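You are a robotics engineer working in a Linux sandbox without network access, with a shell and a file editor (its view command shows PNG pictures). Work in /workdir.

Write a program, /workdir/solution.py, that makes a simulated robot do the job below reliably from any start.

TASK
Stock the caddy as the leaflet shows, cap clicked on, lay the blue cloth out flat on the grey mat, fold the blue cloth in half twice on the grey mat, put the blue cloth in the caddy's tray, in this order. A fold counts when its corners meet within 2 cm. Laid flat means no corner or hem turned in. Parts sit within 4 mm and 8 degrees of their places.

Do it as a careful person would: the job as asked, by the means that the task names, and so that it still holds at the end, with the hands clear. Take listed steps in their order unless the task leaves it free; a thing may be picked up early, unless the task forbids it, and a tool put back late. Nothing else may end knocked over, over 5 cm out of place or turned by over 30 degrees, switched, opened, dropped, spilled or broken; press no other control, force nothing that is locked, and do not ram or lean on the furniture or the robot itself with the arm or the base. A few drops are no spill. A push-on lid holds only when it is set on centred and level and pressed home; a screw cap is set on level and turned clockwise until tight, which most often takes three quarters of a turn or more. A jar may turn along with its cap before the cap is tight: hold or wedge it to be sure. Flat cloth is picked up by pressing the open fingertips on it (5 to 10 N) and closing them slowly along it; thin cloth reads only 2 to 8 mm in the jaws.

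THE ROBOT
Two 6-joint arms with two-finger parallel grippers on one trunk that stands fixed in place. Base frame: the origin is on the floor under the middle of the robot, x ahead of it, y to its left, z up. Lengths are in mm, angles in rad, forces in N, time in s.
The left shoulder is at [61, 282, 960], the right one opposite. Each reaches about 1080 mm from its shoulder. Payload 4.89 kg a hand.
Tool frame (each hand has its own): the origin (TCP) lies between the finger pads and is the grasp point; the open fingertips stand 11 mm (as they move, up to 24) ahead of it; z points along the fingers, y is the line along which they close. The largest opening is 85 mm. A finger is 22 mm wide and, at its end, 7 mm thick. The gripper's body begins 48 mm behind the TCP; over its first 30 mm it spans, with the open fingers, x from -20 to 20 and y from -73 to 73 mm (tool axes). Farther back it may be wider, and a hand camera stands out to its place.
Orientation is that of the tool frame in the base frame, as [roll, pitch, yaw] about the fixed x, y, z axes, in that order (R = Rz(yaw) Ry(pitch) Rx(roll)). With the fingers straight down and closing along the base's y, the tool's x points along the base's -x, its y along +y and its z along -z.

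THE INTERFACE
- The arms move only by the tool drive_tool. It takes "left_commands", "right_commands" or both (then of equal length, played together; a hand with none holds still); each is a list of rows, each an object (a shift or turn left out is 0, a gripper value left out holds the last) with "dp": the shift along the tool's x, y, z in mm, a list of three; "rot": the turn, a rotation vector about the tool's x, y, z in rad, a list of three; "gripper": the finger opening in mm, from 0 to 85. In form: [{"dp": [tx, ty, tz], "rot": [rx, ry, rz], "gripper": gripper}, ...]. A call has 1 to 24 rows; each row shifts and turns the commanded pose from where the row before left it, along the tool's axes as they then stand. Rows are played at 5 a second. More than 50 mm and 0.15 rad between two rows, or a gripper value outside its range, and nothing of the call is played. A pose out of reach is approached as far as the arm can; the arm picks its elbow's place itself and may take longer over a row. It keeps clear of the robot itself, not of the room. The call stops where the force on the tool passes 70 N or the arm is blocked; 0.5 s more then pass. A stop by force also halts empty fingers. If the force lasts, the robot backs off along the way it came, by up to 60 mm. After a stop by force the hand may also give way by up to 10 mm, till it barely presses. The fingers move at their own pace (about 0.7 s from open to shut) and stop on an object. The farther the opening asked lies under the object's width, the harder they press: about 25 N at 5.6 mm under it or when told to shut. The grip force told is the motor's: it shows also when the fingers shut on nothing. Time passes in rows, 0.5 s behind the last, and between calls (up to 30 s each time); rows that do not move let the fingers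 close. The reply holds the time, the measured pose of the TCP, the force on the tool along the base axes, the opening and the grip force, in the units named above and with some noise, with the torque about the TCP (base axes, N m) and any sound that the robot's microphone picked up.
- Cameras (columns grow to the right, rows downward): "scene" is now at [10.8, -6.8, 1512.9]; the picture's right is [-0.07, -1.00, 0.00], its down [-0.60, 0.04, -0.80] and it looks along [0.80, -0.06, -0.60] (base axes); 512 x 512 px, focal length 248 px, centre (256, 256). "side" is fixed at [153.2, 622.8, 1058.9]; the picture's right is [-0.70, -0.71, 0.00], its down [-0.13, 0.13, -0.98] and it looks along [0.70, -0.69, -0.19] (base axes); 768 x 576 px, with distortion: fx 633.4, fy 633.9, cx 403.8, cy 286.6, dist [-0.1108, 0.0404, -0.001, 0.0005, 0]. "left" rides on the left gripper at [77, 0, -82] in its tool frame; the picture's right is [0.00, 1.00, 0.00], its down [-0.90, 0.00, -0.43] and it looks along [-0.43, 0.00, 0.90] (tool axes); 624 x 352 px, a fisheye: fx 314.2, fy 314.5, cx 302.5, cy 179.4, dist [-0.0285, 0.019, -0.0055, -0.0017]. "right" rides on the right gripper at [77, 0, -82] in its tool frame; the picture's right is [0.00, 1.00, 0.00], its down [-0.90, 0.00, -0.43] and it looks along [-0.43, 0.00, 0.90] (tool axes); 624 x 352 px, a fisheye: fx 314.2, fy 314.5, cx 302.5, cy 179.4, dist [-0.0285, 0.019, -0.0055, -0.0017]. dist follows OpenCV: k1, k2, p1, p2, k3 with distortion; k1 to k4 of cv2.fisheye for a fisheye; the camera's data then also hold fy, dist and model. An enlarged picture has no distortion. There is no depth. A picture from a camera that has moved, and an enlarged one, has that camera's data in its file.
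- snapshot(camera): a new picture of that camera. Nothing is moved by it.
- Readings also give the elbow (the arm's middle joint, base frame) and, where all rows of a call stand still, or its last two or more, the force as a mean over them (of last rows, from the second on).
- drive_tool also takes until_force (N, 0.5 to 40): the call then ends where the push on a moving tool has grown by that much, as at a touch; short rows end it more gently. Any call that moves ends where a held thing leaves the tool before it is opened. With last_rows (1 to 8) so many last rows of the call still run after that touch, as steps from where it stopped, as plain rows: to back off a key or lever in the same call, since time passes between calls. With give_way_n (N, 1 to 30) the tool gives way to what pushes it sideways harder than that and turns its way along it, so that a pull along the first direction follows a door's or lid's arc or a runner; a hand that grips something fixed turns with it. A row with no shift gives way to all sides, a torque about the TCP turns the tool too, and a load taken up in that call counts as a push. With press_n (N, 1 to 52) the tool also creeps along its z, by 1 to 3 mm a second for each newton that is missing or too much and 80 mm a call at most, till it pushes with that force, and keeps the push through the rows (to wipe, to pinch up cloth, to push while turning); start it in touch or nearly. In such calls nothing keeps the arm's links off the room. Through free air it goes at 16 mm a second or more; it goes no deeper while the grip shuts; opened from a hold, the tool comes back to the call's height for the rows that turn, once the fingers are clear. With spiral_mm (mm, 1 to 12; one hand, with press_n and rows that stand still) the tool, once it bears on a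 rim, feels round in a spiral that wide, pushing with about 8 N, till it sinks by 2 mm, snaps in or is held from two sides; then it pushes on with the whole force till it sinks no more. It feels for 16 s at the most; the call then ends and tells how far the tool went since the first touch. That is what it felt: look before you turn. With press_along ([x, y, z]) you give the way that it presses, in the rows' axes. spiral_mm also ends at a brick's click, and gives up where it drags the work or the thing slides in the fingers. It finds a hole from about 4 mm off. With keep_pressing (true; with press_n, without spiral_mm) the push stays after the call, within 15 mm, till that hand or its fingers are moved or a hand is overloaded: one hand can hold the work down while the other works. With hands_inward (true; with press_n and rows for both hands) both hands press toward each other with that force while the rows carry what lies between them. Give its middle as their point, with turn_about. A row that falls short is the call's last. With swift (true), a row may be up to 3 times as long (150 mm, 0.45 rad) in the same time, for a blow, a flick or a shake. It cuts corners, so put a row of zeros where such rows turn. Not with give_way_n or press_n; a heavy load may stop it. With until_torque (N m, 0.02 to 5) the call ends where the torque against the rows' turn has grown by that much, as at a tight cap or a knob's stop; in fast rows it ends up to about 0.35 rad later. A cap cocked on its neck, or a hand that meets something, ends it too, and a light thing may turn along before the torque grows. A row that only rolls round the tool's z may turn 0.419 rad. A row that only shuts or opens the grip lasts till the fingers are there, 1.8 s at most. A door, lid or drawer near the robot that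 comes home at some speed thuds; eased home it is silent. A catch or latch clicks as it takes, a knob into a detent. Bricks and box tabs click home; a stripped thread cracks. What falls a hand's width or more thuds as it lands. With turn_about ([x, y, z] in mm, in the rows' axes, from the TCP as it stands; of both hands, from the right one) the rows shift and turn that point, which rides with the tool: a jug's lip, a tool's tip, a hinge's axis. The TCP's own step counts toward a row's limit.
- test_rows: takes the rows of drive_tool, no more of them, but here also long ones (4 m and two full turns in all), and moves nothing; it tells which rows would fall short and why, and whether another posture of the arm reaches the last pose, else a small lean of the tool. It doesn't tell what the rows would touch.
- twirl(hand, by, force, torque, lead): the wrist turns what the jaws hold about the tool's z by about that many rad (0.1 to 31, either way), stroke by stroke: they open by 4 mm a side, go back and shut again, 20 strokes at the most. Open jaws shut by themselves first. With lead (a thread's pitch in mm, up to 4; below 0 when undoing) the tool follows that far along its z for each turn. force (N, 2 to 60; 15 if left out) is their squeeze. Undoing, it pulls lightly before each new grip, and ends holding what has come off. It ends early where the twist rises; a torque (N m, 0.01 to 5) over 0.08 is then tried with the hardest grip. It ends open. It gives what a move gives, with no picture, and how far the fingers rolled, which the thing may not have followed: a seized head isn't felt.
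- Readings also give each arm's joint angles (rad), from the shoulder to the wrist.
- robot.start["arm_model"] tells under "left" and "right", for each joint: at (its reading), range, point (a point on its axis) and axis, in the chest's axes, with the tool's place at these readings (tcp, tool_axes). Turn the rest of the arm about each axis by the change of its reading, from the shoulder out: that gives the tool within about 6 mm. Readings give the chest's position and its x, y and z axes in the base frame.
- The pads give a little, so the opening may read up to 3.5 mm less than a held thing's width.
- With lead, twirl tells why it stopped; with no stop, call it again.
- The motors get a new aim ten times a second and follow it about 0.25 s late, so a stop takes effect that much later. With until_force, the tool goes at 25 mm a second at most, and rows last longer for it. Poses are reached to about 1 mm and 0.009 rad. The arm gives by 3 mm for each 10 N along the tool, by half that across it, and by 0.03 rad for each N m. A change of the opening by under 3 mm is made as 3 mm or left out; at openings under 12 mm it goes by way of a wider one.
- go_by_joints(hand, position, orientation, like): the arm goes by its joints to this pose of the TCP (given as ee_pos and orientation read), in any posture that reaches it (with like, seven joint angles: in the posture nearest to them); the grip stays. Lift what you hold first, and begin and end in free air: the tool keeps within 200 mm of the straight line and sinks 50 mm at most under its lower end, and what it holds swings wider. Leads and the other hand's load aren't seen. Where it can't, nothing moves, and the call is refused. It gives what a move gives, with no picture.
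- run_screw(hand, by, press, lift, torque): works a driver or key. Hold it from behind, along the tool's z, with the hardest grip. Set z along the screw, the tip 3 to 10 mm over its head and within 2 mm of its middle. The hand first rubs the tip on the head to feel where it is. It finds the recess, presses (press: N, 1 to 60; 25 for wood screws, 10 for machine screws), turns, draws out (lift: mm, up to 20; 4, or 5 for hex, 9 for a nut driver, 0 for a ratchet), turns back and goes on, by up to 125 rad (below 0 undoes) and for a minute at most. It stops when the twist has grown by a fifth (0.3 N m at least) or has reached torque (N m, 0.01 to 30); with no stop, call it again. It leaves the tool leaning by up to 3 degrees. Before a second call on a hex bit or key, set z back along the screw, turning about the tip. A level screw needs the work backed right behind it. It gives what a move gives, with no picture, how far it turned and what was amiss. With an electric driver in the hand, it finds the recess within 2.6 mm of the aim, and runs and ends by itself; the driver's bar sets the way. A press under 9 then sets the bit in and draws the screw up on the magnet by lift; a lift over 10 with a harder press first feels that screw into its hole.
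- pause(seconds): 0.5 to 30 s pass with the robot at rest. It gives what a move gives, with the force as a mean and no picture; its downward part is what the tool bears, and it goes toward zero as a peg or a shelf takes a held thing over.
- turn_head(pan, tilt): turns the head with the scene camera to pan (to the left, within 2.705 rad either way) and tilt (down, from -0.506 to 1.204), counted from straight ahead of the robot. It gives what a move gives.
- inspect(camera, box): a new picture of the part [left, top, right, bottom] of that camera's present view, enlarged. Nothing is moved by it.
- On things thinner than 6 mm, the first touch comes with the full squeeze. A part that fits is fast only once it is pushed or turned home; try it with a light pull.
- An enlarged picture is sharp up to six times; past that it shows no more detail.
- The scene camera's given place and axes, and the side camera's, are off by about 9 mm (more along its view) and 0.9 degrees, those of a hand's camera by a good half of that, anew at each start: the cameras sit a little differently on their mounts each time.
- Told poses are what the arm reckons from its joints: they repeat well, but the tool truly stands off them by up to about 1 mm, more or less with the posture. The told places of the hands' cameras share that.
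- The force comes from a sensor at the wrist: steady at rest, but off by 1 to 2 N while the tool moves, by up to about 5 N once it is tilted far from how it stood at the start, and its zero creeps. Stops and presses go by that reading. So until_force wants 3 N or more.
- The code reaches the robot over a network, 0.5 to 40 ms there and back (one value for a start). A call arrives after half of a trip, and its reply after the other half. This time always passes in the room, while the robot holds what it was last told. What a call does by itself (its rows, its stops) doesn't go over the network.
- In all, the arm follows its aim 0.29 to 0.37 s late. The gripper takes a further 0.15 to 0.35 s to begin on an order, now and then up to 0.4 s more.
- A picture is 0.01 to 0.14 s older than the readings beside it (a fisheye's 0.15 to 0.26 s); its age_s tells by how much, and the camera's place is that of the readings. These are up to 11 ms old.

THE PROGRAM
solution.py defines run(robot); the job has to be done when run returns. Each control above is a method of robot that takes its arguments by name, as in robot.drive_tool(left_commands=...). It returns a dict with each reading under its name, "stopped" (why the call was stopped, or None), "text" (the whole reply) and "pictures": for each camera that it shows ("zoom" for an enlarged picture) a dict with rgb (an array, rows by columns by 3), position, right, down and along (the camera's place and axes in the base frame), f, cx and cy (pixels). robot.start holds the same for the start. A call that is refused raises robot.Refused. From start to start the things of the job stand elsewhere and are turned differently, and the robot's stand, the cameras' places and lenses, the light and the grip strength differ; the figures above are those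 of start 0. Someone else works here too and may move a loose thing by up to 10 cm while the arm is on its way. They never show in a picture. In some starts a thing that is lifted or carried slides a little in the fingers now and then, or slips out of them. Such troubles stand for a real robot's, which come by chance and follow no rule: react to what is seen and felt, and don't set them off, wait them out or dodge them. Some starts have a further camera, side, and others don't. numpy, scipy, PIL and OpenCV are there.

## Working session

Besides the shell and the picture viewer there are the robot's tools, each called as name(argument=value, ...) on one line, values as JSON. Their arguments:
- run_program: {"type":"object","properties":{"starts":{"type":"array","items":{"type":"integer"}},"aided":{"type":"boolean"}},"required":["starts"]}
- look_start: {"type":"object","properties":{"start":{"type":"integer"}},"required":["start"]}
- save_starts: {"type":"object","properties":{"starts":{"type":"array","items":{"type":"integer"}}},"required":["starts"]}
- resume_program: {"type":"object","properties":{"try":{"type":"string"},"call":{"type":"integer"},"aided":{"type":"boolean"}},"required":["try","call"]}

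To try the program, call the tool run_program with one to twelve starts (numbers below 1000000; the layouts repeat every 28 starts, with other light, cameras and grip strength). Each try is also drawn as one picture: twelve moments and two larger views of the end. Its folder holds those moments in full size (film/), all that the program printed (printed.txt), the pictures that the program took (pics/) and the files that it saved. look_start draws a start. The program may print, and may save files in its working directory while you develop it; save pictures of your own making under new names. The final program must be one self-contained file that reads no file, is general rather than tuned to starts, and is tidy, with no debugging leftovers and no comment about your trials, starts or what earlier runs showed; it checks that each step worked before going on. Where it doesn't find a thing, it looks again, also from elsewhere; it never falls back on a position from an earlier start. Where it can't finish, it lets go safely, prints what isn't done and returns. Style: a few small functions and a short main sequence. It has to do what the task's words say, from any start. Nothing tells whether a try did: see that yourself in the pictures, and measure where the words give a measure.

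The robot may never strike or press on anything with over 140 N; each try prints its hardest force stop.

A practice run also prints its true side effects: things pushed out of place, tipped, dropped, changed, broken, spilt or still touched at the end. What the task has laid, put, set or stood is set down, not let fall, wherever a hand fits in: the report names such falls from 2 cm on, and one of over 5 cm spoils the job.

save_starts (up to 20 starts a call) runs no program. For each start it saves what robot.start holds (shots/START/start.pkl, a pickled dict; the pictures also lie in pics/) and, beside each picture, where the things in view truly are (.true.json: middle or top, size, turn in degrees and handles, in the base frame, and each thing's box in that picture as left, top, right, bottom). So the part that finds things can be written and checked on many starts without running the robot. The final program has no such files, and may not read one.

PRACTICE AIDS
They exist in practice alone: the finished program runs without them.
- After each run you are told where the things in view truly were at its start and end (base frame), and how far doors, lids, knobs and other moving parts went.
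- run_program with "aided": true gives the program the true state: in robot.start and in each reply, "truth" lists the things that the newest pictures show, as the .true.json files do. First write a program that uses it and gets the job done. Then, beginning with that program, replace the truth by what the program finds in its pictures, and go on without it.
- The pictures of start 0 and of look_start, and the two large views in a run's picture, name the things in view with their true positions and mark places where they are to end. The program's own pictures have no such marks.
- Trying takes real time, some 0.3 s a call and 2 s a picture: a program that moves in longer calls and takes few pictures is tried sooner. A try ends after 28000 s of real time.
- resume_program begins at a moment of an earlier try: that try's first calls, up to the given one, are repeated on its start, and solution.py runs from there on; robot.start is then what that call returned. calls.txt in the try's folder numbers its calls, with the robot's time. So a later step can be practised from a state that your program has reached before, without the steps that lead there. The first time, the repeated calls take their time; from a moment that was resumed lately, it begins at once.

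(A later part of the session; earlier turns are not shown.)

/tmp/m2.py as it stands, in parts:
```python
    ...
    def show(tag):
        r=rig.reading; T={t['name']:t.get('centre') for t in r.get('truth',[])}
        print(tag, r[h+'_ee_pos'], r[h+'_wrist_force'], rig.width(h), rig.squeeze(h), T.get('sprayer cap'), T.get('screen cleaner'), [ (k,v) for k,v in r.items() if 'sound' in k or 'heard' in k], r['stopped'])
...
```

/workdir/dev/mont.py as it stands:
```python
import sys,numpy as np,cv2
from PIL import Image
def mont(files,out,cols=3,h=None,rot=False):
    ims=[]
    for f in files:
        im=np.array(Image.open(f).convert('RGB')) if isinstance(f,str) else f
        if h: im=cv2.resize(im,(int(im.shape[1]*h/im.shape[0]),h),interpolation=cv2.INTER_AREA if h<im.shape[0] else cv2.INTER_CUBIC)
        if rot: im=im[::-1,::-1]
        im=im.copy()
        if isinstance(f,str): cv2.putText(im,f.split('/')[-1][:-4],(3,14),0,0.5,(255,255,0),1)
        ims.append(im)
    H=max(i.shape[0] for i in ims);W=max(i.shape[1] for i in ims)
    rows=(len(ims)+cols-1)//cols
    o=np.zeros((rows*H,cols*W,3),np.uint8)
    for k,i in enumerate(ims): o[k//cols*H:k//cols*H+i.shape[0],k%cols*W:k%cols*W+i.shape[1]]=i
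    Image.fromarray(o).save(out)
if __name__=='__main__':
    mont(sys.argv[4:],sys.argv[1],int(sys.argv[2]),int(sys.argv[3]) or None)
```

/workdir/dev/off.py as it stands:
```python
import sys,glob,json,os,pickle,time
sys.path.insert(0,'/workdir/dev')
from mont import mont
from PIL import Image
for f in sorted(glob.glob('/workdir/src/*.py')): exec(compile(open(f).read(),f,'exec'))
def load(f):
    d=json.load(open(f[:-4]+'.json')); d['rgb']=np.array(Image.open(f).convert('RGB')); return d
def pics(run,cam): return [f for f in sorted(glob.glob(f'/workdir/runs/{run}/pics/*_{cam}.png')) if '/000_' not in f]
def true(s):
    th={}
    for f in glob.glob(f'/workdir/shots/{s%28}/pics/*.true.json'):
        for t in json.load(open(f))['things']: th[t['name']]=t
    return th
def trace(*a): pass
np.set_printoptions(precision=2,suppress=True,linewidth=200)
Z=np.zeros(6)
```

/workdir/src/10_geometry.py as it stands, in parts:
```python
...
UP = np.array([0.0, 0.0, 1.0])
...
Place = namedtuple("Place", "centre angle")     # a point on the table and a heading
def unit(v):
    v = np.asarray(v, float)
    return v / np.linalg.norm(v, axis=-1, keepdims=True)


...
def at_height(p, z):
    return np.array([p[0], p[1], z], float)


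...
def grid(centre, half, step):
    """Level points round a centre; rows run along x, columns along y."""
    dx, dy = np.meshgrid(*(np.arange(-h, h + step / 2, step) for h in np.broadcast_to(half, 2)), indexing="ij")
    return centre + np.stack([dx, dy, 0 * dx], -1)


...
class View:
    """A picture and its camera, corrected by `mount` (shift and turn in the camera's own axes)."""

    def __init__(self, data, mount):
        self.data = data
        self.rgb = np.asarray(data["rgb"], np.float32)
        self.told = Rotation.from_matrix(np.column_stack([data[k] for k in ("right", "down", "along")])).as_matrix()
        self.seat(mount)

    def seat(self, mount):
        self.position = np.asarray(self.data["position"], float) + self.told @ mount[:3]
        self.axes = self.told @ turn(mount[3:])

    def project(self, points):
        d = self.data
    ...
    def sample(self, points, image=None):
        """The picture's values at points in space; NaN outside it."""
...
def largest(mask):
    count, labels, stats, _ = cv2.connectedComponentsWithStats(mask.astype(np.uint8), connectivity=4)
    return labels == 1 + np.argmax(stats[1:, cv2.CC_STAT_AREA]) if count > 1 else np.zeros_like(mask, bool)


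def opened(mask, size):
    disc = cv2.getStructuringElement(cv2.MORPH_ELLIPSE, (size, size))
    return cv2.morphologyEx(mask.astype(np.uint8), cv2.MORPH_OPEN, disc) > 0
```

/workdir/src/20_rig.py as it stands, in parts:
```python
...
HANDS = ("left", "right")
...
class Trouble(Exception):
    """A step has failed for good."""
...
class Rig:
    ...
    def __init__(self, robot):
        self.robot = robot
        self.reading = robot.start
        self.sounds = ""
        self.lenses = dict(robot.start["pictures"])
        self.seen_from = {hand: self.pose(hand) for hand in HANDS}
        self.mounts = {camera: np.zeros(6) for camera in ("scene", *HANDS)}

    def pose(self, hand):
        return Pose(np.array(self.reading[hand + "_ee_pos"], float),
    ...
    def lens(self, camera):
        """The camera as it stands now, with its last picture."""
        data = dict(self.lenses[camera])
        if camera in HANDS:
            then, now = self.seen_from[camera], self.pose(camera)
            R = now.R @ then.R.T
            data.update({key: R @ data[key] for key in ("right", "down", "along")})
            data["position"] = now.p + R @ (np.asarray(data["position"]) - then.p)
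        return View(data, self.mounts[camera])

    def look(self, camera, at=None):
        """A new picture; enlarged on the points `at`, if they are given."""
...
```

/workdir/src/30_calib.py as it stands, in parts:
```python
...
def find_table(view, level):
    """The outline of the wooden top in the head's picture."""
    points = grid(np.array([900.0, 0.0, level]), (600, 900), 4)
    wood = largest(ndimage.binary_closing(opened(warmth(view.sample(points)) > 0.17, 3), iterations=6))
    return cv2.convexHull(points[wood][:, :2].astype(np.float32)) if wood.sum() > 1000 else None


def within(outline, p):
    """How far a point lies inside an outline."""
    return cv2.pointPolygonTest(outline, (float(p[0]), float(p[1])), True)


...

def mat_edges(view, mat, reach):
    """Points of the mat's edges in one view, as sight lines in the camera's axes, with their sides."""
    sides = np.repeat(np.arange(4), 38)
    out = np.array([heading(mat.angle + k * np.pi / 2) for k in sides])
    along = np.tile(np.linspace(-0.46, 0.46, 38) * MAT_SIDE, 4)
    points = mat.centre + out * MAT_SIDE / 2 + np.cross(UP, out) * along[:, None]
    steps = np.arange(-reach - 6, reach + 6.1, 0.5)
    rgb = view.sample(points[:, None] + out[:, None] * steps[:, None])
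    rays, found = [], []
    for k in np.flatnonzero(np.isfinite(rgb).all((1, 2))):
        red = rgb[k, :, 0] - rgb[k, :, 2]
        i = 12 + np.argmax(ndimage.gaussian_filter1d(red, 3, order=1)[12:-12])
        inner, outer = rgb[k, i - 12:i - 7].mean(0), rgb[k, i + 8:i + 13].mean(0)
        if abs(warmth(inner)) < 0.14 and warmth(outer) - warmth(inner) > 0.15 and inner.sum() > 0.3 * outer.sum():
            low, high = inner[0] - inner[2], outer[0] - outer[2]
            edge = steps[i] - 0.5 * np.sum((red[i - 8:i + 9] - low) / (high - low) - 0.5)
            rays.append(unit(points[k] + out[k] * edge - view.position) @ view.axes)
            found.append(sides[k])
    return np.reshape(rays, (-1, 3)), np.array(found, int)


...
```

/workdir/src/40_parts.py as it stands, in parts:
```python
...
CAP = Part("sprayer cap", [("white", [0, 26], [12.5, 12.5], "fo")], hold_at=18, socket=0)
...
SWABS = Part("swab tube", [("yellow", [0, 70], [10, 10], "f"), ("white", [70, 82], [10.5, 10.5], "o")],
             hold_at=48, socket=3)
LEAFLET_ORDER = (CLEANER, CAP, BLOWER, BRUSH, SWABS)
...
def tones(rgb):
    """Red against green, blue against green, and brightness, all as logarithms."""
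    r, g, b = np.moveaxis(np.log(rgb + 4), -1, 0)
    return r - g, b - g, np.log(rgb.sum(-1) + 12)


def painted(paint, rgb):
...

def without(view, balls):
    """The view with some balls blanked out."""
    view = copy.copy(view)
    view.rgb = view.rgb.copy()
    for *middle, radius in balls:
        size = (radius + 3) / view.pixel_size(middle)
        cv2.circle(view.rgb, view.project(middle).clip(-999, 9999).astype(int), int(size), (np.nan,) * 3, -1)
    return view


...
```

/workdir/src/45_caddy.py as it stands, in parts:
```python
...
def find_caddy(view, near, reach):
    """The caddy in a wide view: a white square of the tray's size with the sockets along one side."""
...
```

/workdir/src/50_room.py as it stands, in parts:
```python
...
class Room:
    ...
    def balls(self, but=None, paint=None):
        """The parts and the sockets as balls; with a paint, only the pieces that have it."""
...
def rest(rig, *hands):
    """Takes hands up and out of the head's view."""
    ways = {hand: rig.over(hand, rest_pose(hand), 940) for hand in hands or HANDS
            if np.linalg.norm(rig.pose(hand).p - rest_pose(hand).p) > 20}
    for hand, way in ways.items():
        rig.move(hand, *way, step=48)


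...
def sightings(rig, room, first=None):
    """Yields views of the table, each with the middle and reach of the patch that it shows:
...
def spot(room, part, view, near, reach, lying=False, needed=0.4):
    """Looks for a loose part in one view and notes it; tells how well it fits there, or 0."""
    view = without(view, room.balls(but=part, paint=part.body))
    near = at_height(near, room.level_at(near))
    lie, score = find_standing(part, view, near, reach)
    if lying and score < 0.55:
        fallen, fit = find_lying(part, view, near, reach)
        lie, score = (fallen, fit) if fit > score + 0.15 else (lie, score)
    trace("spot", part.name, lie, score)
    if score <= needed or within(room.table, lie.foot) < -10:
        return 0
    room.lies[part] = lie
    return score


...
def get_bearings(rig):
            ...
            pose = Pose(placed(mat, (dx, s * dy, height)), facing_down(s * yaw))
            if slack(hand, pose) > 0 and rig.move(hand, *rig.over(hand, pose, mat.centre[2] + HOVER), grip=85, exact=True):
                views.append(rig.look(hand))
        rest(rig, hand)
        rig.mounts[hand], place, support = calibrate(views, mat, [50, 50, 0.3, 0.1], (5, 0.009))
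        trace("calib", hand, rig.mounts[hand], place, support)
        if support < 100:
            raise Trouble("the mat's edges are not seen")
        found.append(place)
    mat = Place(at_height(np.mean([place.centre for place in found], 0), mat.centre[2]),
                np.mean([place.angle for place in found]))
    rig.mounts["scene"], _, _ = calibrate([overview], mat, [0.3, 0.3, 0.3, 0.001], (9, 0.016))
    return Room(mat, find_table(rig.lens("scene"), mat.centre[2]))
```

```bash
cd /workdir; cat > dev/ed.py <<'E'
def sub(f,a,b,n=1):
    f='/workdir/src/'+f if '/' not in f else f
    s=open(f).read(); assert s.count(a)==n,(f,a,s.count(a)); open(f,'w').write(s.replace(a,b))
def cut(f,a,b,new):
    f='/workdir/src/'+f if '/' not in f else f
    s=open(f).read(); i=s.index(a); j=s.index(b,i) if b else len(s); open(f,'w').write(s[:i]+new+s[j:])
E
python3 - <<'E'
exec(open('dev/ed.py').read())
sub('10_geometry.py','''    """A picture and its camera, corrected by `mount` (shift and turn in the camera's own axes)."""

    def __init__(self, data, mount):
        self.data = data
        self.rgb = np.asarray(data["rgb"], np.float32)
''','''    """A picture and its camera, corrected by `mount` (shift and turn in the camera's own axes) and colour gains."""

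    def __init__(self, data, mount, gains=1.0):
        self.data = data
        self.rgb = (np.asarray(data["rgb"]) * gains).astype(np.float32)
''')
sub('20_rig.py','View(data, self.mounts[camera])','View(data, self.mounts[camera], self.gains[camera])',2)
sub('20_rig.py','''for camera in ("scene", *HANDS)}
''','''for camera in ("scene", *HANDS)}
        self.gains = dict.fromkeys(self.mounts, 1.0)
''')
sub('30_calib.py','''def mat_edges(''','''def white_balance(view, mat):
    """Colour gains that give the mat its true, slightly cool grey."""
    grey = np.nanmedian(view.sample(grid(mat.centre, 130, 10)), (0, 1))
    return grey[1] * np.array([0.97, 1.0, 1.08]) / grey


def mat_edges(''')
sub('50_room.py','''        found.append(place)
''','''        found.append(place)
        rig.gains[hand] = white_balance(views[0], place)
''')
sub('50_room.py','''    return Room(mat, find''','''    rig.gains["scene"] = white_balance(overview, mat)
    return Room(mat, find''')
sub('40_parts.py','''             hold_at=48, socket=3)''','''             hold_at=64, socket=3)''')
cut('40_parts.py','def without(','    for *middle','''def only_table(view, table, level, balls):
    """The view with some balls, and all beside the table, blanked out."""
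    rim = [at_height(p, level) for a, b in zip(table[:, 0], np.roll(table[:, 0], 1, 0)) for p in np.linspace(a, b, 20)]
    shape = view.project(np.array(rim)).clip(-9999, 9999).astype(np.int32)
    inside = cv2.fillPoly(np.zeros(view.rgb.shape[:2], np.uint8), [shape], 1)
    view = copy.copy(view)
    view.rgb = np.where(inside[..., None], view.rgb, np.float32(np.nan))
''')
sub('50_room.py','without(view, room.balls(','only_table(view, room.table, room.level, room.balls(')
sub('50_room.py','''    if score <= needed or within(room.table, lie.foot) < -10:
        return 0
    room.lies[part] = lie
    return score
''','''    if score > needed:
        room.lies[part] = lie
    return score * (score > needed)
''')
E
cat > dev/replay.py <<'E'
import re
def mounts(run):
    for l in open(f'/workdir/runs/{run}/log.txt'):
        if l.startswith('## table'):
            m=[np.array(eval(x)) for x in re.findall(r'\[[^\]]*,[^\]]*\]',l)]
            return dict(zip(('scene','left','right'),m))
def view(run,f,cam=None):
    d=load(f if '/' in f else f'/workdir/runs/{run}/pics/{f}.png'); m=mounts(run)
    return View(d,m[cam or ('scene' if d['position'][0]<100 else 'left' if f.endswith('left.png') or f.endswith('left') else 'right')])
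E
cat > /tmp/t.py <<'E'
exec(open('dev/off.py').read()); exec(open('dev/replay.py').read())
r='014_start16'; mat=Place(np.array([825.,-50,740.5]),0)
room=Room(mat,find_table(view(r,'004_scene'),740.5)); room.caddy=Place(np.array([775.,-372,740]),0)
def trace(*a): print(*a)
g=white_balance(view(r,'005_zoom'),mat); print(g)
for f,cam,y in (('057_zoom','scene',-450),('058_zoom','scene',350),('060_zoom','scene',-50),('061_zoom','scene',-450)):
    v=view(r,f); v=View(v.data,mounts(r)['scene'],g)
    if y==-450: print(find_caddy(v,np.array([865.,y,740.5]),270))
    spot(room,CAP,v,np.array([865.,y,740.5]),270,lying=True)
for f in pics(r,'left')[5:7]:
    v=view(r,f); spot(room,CAP,v,np.array([865.,350,740.5]),270,lying=True)
mont([np.nan_to_num(only_table(view(r,f),room.table,740.5,[]).rgb).astype(np.uint8) for f in ('058_zoom',*pics(r,'left')[5:7])],'/tmp/a.png',3,280)
E
python3 /tmp/t.py | cut -c1-150
```

```text
[0.84 1.   1.15]
(Place(centre=array([ 776.5, -372.5,  740.5]), angle=np.float64(-0.008)), np.float64(0.8360920482211642))
spot sprayer cap Lie(foot=array([ 656. , -277.5,  744.5]), axis=array([0., 0., 1.])) 0.13736744
spot sprayer cap Lie(foot=array([863. , 178. , 740.5]), axis=array([0., 0., 1.])) 0.58697206
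spot sprayer cap Lie(foot=array([863. , 178. , 740.5]), axis=array([0., 0., 1.])) 0.60278946
(Place(centre=array([ 776. , -374. ,  740.5]), angle=np.float64(-0.004)), np.float64(0.8333333333333334))
spot sprayer cap Lie(foot=array([ 656. , -277.5,  744.5]), axis=array([0., 0., 1.])) 0.1401962
spot sprayer cap Lie(foot=array([892.5 , 371.75, 740.5 ]), axis=array([0., 0., 1.])) 0.5665467
spot sprayer cap Lie(foot=array([883. , 354.5, 740.5]), axis=array([0., 0., 1.])) 0.6048866
```

View /tmp/a.png

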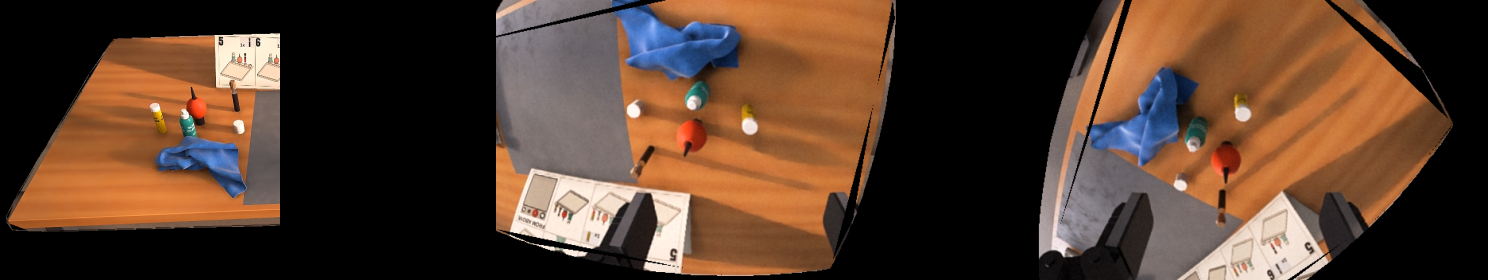

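```bash
cd /workdir; python3 - <<'E'
exec(open('dev/ed.py').read())
sub('40_parts.py','np.roll(table[:, 0], 1, 0)','np.roll(table[:, 0], -1, 0)')
E
cut -c1-150 runs/009_start0/printed.txt | grep -v "^press" | uniq | head -24; echo; cut -c1-120 runs/007_start0/printed.txt | grep -E "right|cloth" | uniq | head -16;  sed -n '/^def run/,$p' runs/005_start0/solution.py | cut -c1-170; sed -n '/^def run/,$p' runs/004_start0/solution.py | cut -c1-170
```

```text
 86.0 left [741.2, 77.5, 1100.8] F [-0.5, -0.1, -1.0] w 2.7 4.6 None | 
 86.0 right [738.5, -177.2, 1100.2] F [-0.2, 0.0, -0.1] w 2.3 25.1 None | 
 92.3 left [926.5, 80.3, 769.9] F [1.5, -1.5, 0.1] w 2.7 4.4 None | 
 92.3 right [924.4, -179.2, 768.7] F [-0.5, 0.6, -0.2] w 2.3 24.6 None | 
   cloth [[933.0, -195.0, 745.0], [673.0, -169.0, 741.0], [671.0, 103.0, 754.0], [934.0, 94.0, 746.0]] 758.0 0.94
   cloth [[941.0, -197.0, 741.0], [673.0, -169.0, 741.0], [670.0, 103.0, 753.0], [948.0, 94.0, 741.0]] 755.0 0.96
close 104.3 left [809.5, 82.0, 765.5] F [-0.4, 0.2, 5.6] w 2.3 24.7 None | 
close 104.3 right [807.7, -167.6, 765.1] F [-1.0, 0.0, 6.2] w 2.0 25.0 None | 
 105.1 left [809.5, 82.0, 765.5] F [-0.3, 0.6, 5.6] w 2.3 25.0 None | 
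 105.1 right [807.7, -167.6, 765.1] F [-0.7, 0.1, 6.1] w 2.0 25.1 None | 
   cloth [[820.0, -197.0, 753.0], [819.0, -169.0, 753.0], [784.0, 100.0, 751.0], [798.0, 93.0, 750.0]] 890.0 0.1
   cloth [[817.0, -202.0, 746.0], [806.0, -183.0, 750.0], [814.0, 95.0, 741.0], [816.0, 88.0, 742.0]] 754.0 0.5

press 35.7 right [764.6, 22.2, 764.3] F [0.6, -0.1, 3.2] w 35.9 0.1 None | 
close 38.9 right [764.6, 23.0, 765.3] F [-1.4, -0.3, 6.0] w 2.0 25.1 None | 
   cloth [[732.0, -10.0, 742.0], [767.0, 185.0, 741.0], [729.0, 351.0, 752.0], [787.0, 89.0, 741.0]] 773.0 0.33
 45.3 right [701.3, -151.0, 1076.5] F [-0.4, 0.4, 0.0] w 2.0 24.6 None | 
 47.2 right [699.8, -165.2, 1080.4] F [-0.5, 0.6, -0.3] w 2.0 25.3 None | 
 49.1 right [699.8, -172.9, 1079.8] F [-0.4, 0.5, -0.2] w 2.0 24.9 None | 
 51.0 right [700.2, -181.3, 1080.7] F [0.0, 0.2, -0.2] w 2.0 24.6 None | 
 52.8 right [699.7, -188.3, 1079.4] F [-0.2, 0.1, 0.0] w 2.0 24.9 None | 
 54.7 right [699.6, -197.4, 1080.1] F [-0.4, 0.7, 0.0] w 2.0 25.1 None | 
 56.5 right [700.4, -204.7, 1079.8] F [0.3, 0.5, -0.3] w 2.0 24.7 None | 
   cloth [[702.0, -234.0, 1019.0], [719.0, -66.0, 901.0], [700.0, 149.0, 1056.0], [682.0, -31.0, 850.0]] 1078.0 0.17
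   cloth [[701.0, -234.0, 1019.0], [719.0, -66.0, 901.0], [700.0, 149.0, 1056.0], [682.0, -31.0, 850.0]] 1078.0 0.17
 63.2 right [660.8, -205.1, 774.9] F [0.0, 0.2, 0.7] w 2.0 24.8 None | 
   cloth [[688.0, -239.0, 741.0], [824.0, -64.0, 748.0], [662.0, 149.0, 752.0], [870.0, -26.0, 741.0]] 773.0 0.52
def run(robot):
    b = Bot(robot)
    R=down()
    path(b,[{'left':([750,-100,1190],R)},{'left':([750,-90,1140],R)},{'left':([750,300,790],R)},{'left':([750,350,775],R)}],step=30)
    st(b,'left')
    zoom(b,'scene',[750,130,740],280)
    b.move(right=([720,20,1000],down()))
    r=robot.snapshot(camera='right'); cloth(r)
    robot.inspect(camera='right',box=[200,0,560,300])
def run(robot):
    b = Bot(robot)
    t=time.time()
    b.move(left=([720,250,950],down()), right=([600,-500,1100],down()))
    r=robot.snapshot(camera='left'); print(r.keys()); print(r['truth'])
    robot.inspect(camera='left',box=[150,0,470,300])
    # corner
    c=np.array([644,172.]); u=np.array([np.cos(0.45),np.sin(0.45)])
    p=c+u*25
    R=down(0.45)
    b.move(left=([p[0],p[1],790],R),grip=45); st(b,'left')
    robot.snapshot(camera='left')
    b.move(left=([p[0],p[1],750],R),until_force=4); st(b,'left')
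    b.last=robot.drive_tool(left_commands=[{}]*3,press_n=7); st(b,'left','press')
    robot.snapshot(camera='left')
    t=time.time()
    b.last=robot.drive_tool(left_commands=[{'gripper':g} for g in (38,30,22,14,6,0,0,0)],press_n=7); st(b,'left','close')
    print(time.time()-t)
    robot.snapshot(camera='left')
    zoom(b,'side',[650,180,760],120)
    b.move(left=([p[0],p[1],860],R),step=20); st(b,'left')
    robot.snapshot(camera='left')
    zoom(b,'side',[680,220,800],200)
    t=time.time()
    b.move(left=([700,120,1220],down()),step=25); st(b,'left')
    print(time.time()-t)
    robot.pause(seconds=2)
    robot.snapshot(camera='left')
    zoom(b,'scene',[700,120,1000],280)
    zoom(b,'side',[700,120,1000],280)
```

```bash
cd /workdir; cat > src/70_seecloth.py <<'E'
# ---------------------------------------------------------------- seeing the cloth

CLOTH_SIDE = 290.0
Corner = namedtuple("Corner", "p inward angle index")


def cloth_outline(view, centre, reach):
    """The cloth's outline on the table, counterclockwise, as points 2 mm apart; None if it doesn't show."""
    points = grid(centre + UP * 2, reach, 1.0)
    mask = largest(opened(painted("blue", view.sample(points)) > 0.5, 3))
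    if mask.sum() < 400:
        return None
    ring = max(cv2.findContours(mask.astype(np.uint8), cv2.RETR_EXTERNAL, cv2.CHAIN_APPROX_NONE)[0], key=len)[:, 0]
    ring = ndimage.gaussian_filter1d(points[ring[:, 1], ring[:, 0]], 1.5, axis=0, mode="wrap") - UP * 2
    ring = ring[::1 if area_of(ring) > 0 else -1]
    run = np.r_[0, np.cumsum(np.linalg.norm(np.diff(ring, axis=0), axis=1))]
    return np.column_stack([np.interp(np.arange(0, run[-1], 2.0), run, values) for values in ring.T])


def area_of(outline):
    return np.cross(outline, np.roll(outline, -1, 0))[:, 2].sum() / 2


def corners_of(outline, widest=2.2, arm=14):
    """The places where an outline turns sharply outward."""
    before, after = (unit(np.roll(outline, k, 0) - outline + 1e-9) for k in (arm, -arm))
    angles = np.arctan2(np.cross(after, before)[:, 2], np.sum(after * before, 1)) % (2 * np.pi)
    sharp = (angles == ndimage.minimum_filter1d(angles, 2 * arm + 1, mode="wrap")) & (angles < widest)
    return [Corner(outline[i], unit(before[i] + after[i]), angles[i], i) for i in np.flatnonzero(sharp)]


def see_cloth(rig, room):
    """Finds the whole cloth from the head, with the hands out of the way."""
    centre = room.cloth
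    for view, patch, reach in sightings(rig, room, centre):
        outline = cloth_outline(view, patch, reach)
        if outline is not None:
            room.cloth = at_height((outline.min(0) + outline.max(0)) / 2, room.level)
            rest(rig)
            outline = cloth_outline(rig.look("scene", at=grid(room.cloth, 300, 300)), room.cloth, 300)
        if outline is not None and area_of(outline) > 5000:
            return outline
    raise Trouble("the cloth is not found")


def free_hem(outline):
    """The two corners that most likely have a whole hem between them, counterclockwise; or None."""
    best, least = None, 45.0
    corners = corners_of(outline)
    for a in corners:
        for b in corners:
            length = np.linalg.norm(b.p - a.p)
            if 0.75 < length / CLOTH_SIDE < 1.1:
                between_them = np.roll(outline, -a.index, 0)[:(b.index - a.index) % len(outline)]
                bulge = np.cross(between_them - a.p, unit(b.p - a.p))[:, 2]
                fault = max(bulge.max(), -0.5 * bulge.min()) + 0.3 * abs(length - CLOTH_SIDE) + \
                    25 * (abs(a.angle - np.pi / 2) + abs(b.angle - np.pi / 2))
                trace("hem", a.p[:2], b.p[:2], length, a.angle, b.angle, bulge.min(), bulge.max(), fault)
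                if fault < least:
                    best, least = (a, b), fault
    return best


def quad_of(outline):
    """The four-sided figure that fits an outline: its corners, counterclockwise, and for each
    how far the outline strays from it there."""
    box = cv2.boxPoints(cv2.minAreaRect(outline[:, :2].astype(np.float32)))
    quad = np.array([at_height(p, outline[0, 2]) for p in box])
    quad = quad[::1 if area_of(quad) > 0 else -1]
    for _ in range(2):
        hems = unit(np.roll(quad, -1, 0) - quad)
        depth = np.cross(hems[:, None], outline - quad[:, None])[..., 2]
        nearest = np.argmin(depth, 0)
        lines = [cv2.fitLine(outline[nearest == k, :2].astype(np.float32), cv2.DIST_L1, 0, 0.01, 0.01)[:, 0]
                 if np.sum(nearest == k) > 9 else np.r_[hems[k, :2], quad[k, :2]] for k in range(4)]
        for k, (a, b) in enumerate(zip(np.roll(lines, 1, 0), lines)):
            quad[k, :2] = a[2:] + a[:2] * np.linalg.lstsq(np.c_[a[:2], -b[:2]], b[2:] - a[2:], rcond=None)[0][0]
    distances = np.linalg.norm(outline - quad[:, None], axis=-1)
    strays = [max(distances[k].min(), abs(depth.min(0))[np.argmin(distances, 0) == k].max(initial=0)) for k in range(4)]
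    return quad, np.array(strays)


def sides_of(quad):
    return np.linalg.norm(np.roll(quad, -1, 0) - quad, axis=1)
E
cat > /tmp/t.py <<'E'
exec(open('dev/off.py').read())
def trace(*a): print('   ',*[np.round(x,2) if not isinstance(x,str) else x for x in a])
ims=[]
for f in ('008_start0/pics/079','009_start0/pics/110','009_start0/pics/129','014_start16/pics/058'):
    v=View(load(f'runs/{f}_zoom.png'),Z); c=np.array([790.,-50 if '058' not in f else 250,740])
    t=time.time(); o=cloth_outline(v,c,300); print(f,area_of(o)/290**2,time.time()-t)
    h=free_hem(o); q,s=quad_of(o); print(sides_of(q),s)
    im=np.nan_to_num(v.sample(grid(c,250,1.))).astype(np.uint8).copy()
    px=lambda p:tuple((p[:2]-c[:2]+250)[::-1].round().astype(int).tolist())
    for p in o: cv2.circle(im,px(p),0,(255,255,0),-1)
    for k in corners_of(o): cv2.circle(im,px(k.p),4,(255,0,0),1)
    for p in q: cv2.circle(im,px(p),2,(0,255,0),-1)
    if h: cv2.line(im,px(h[0].p),px(h[1].p),(255,0,255),1)
    ims.append(im)
mont(ims,'/tmp/a.png',4,400,rot=True)
E
python3 /tmp/t.py
```

```text
008_start0/pics/079 0.5337573829806745 0.07982134819030762
    hem [ 694.14 -247.74] [875.79 -30.01] 283.55 1.66 1.93 0.0 9.48 22.4
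    hem [875.79 -30.01] [ 694.14 -247.74] 283.55 1.93 1.66 0.0 269.62 282.54
    hem [875.79 -30.01] [672.68 147.41] 269.69 1.93 0.9 0.0 11.84 43.64
    hem [672.68 147.41] [875.79 -30.01] 269.69 0.9 1.93 -0.0 284.92 316.72
[223.92 114.43 261.72 438.8 ] [52.95 15.64 36.35 13.04]
009_start0/pics/110 0.9917669395221371 0.05215167999267578
    hem [ 680.85 -183.19] [ 917.81 -202.43] 237.75 1.88 1.43 -27.91 6.78 40.82
    hem [ 680.85 -183.19] [ 947.96 -204.  ] 267.92 1.88 1.51 -94.95 7.02 63.51
    hem [ 680.85 -183.19] [684.19  98.82] 282.03 1.88 1.56 0.0 283.17 293.53
    hem [ 834.1  -199.22] [959.35  90.64] 315.77 1.6 1.57 -9.92 111.44 119.98
    hem [ 840.95 -198.27] [959.35  90.64] 312.24 1.75 1.57 0.0 106.27 117.44
    hem [ 917.81 -202.43] [ 680.85 -183.19] 237.75 1.43 1.88 0.0 296.33 323.2
    hem [ 917.81 -202.43] [959.35  90.64] 296.0 1.43 1.57 -10.02 35.79 41.03
    hem [ 947.96 -204.  ] [ 680.85 -183.19] 267.92 1.51 1.88 0.0 295.51 311.55
    hem [ 947.96 -204.  ] [959.35  90.64] 294.86 1.51 1.57 0.0 12.44 15.56
    hem [959.35  90.64] [ 834.1  -199.22] 315.77 1.57 1.6 0.0 255.83 264.37
    hem [959.35  90.64] [ 840.95 -198.27] 312.24 1.57 1.75 0.0 257.71 268.88
    hem [959.35  90.64] [ 917.81 -202.43] 296.0 1.57 1.43 0.0 274.4 279.64
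    hem [959.35  90.64] [ 947.96 -204.  ] 294.86 1.57 1.51 0.0 285.39 288.51
    hem [959.35  90.64] [684.19  98.82] 275.28 1.57 1.56 -0.56 3.04 7.67
    hem [684.19  98.82] [ 680.85 -183.19] 282.03 1.56 1.88 -1.2 13.63 23.98
    hem [684.19  98.82] [959.35  90.64] 275.28 1.56 1.57 -0.0 296.11 300.74
[283.26 294.34 288.79 292.94] [13.35 37.56  6.29 10.86]
009_start0/pics/129 0.5110734720650411 0.03924417495727539
    hem [ 698.44 -204.77] [694.21  89.03] 293.84 1.92 1.68 0.0 143.39 155.79
    hem [ 831.37 -208.85] [824.19  90.9 ] 299.83 1.62 1.84 0.0 12.49 23.49
    hem [824.19  90.9 ] [ 831.37 -208.85] 299.83 1.84 1.62 -0.0 140.02 151.02
    hem [694.21  89.03] [ 698.44 -204.77] 293.84 1.68 1.92 -0.0 7.71 20.11
[297.91 148.64 300.44 140.11] [3.76 7.72 8.03 5.67]
014_start16/pics/058 0.1778317858985927 0.04071211814880371
    hem [678.87 179.73] [829.35 367.05] 240.28 0.63 1.65 0.0 113.09 153.43
    hem [678.87 179.73] [799.91 373.99] 228.89 0.63 1.63 0.0 126.83 170.06
    hem [692.84 162.32] [829.35 367.05] 246.07 0.78 1.65 0.0 102.17 137.07
    hem [692.84 162.32] [799.91 373.99] 237.21 0.78 1.63 0.0 115.66 152.69
    hem [829.35 367.05] [678.87 179.73] 240.28 1.65 0.63 -25.32 33.64 73.97
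    hem [829.35 367.05] [692.84 162.32] 246.07 1.65 0.78 -15.21 35.95 70.84
    hem [799.91 373.99] [678.87 179.73] 228.89 1.63 0.63 -40.6 8.08 63.52
    hem [799.91 373.99] [692.84 162.32] 237.21 1.63 0.78 -32.55 26.35 63.38
[172.22  34.49 131.25 266.7 ] [30.17 32.86 13.07 27.17]
```

View /tmp/a.png

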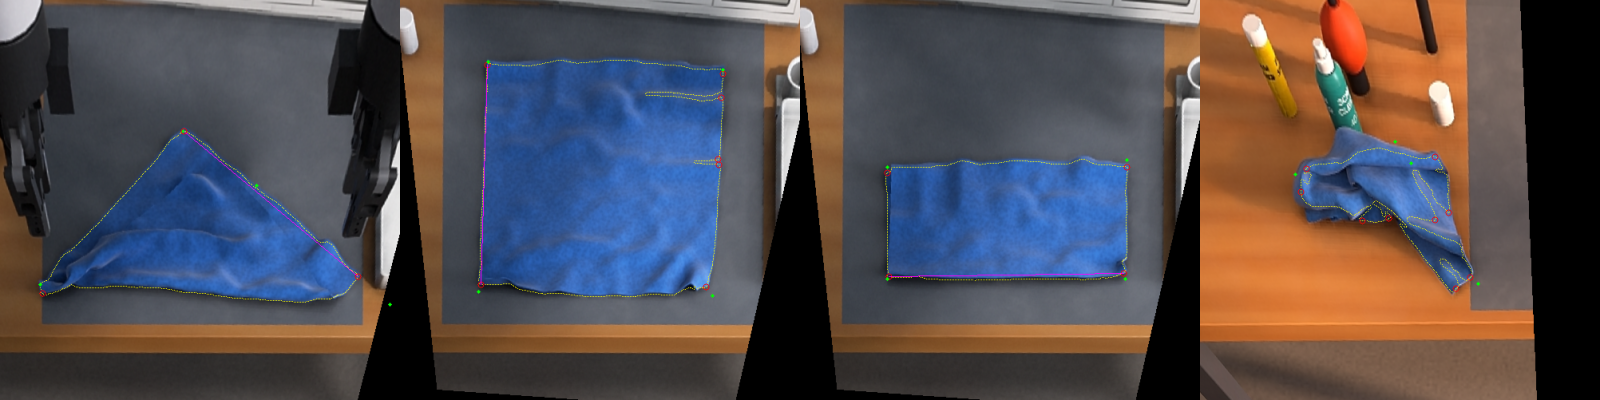

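```bash
cd /workdir; cat > /tmp/t.py <<'E'
exec(open('dev/off.py').read()); exec(open('dev/replay.py').read())
mat=Place(np.array([825.,-50,740.]),0); ims=[]
for r in sorted(glob.glob('runs/014_start*')):
    r=r[5:]; zs=pics(r,'zoom'); v=view(r,zs[0]); g=white_balance(v,mat); v=View(v.data,mounts(r)['scene'],g)
    rgb=cv2.blur(v.sample(grid(np.array([800.,-50,740]),(160,180),1.)),(3,3)); R,B,_=tones(rgb)
    s='%s mat %s'%(r[4:],np.nanpercentile(B-R,[50,99,99.9]))
    rv=[View(load(f),mounts(r)['right'],white_balance(view(r,pics(r,'right')[0]),mat)) for f in pics(r,'right')[:5]]
    s+=' hand '+str([round(float(np.nanpercentile(np.subtract(*tones(cv2.blur(x.sample(grid(np.array([800.,-50,740]),(160,180),2.)),(3,3)))[1::-1]),99)),2) for x in rv])
    v=View(load(zs[2]),mounts(r)['scene'],g); rgb=v.sample(grid(np.array([770.,260,742]),130,1.)); R,B,_=tones(rgb); d=(B-R)[(B-R>0.1)&(B>0.05)]
    print(s,'cloth',np.percentile(d,[10,25,50,90]))
    im=np.nan_to_num(rgb).clip(0,255).astype(np.uint8); im[(B-R>0.4)&(B>0.15)]//=2; im[(B-R>0.7)&(B>0.27)]=0
    ims.append(im)
mont(ims,'/tmp/a.png',6,260,rot=True)
E
python3 /tmp/t.py
```

```text
start0 mat [0.1  0.15 0.17] hand [0.13, 0.12, 0.17, 0.16, nan] cloth [0.14 0.68 1.02 1.28]
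start12 mat [0.1  0.13 0.13] hand [0.12, 0.14, 0.13, 0.12, nan] cloth [0.13 0.75 1.02 1.26]
start13 mat [0.12 0.18 0.19] hand [0.15, 0.15, 0.15, 0.15, nan] cloth [0.15 0.18 1.03 1.3 ]
start14 mat [0.1  0.12 0.13] hand [0.12, 0.13, 0.12, 0.11, nan] cloth [0.13 0.75 1.05 1.31]
start15 mat [0.08 0.15 0.17] hand [0.13, 0.12, 0.19, 0.17, nan] cloth [0.16 0.73 1.   1.26]
start16 mat [0.14 0.21 0.21] hand [0.2, 0.23, 0.2, 0.19, nan] cloth [0.18 0.66 1.03 1.3 ]
start2 mat [0.1  0.12 0.13] hand [0.12, 0.14, 0.13, 0.11, nan] cloth [0.12 0.72 1.01 1.25]
start3 mat [0.12 0.29 0.3 ] hand [0.26, 0.24, 0.25, 0.25, nan] cloth [0.14 0.78 1.06 1.34]
start4 mat [0.09 0.16 0.17] hand [0.12, 0.13, 0.21, 0.2, nan] cloth [0.17 0.72 1.01 1.27]
start5 mat [0.1  0.12 0.13] hand [0.12, 0.14, 0.13, 0.12, nan] cloth [0.12 0.71 1.   1.23]
start6 mat [0.1  0.13 0.15] hand [0.12, 0.13, 0.13, 0.12, nan] cloth [0.14 0.77 1.04 1.28]
start7 mat [0.1  0.12 0.13] hand [0.12, 0.11, 0.12, 0.12, nan] cloth [0.13 0.72 1.01 1.26]
numpy/lib/_nanfunctions_impl.py:1406: RuntimeWarning: All-NaN slice encountered
  return _nanquantile_unchecked(
```

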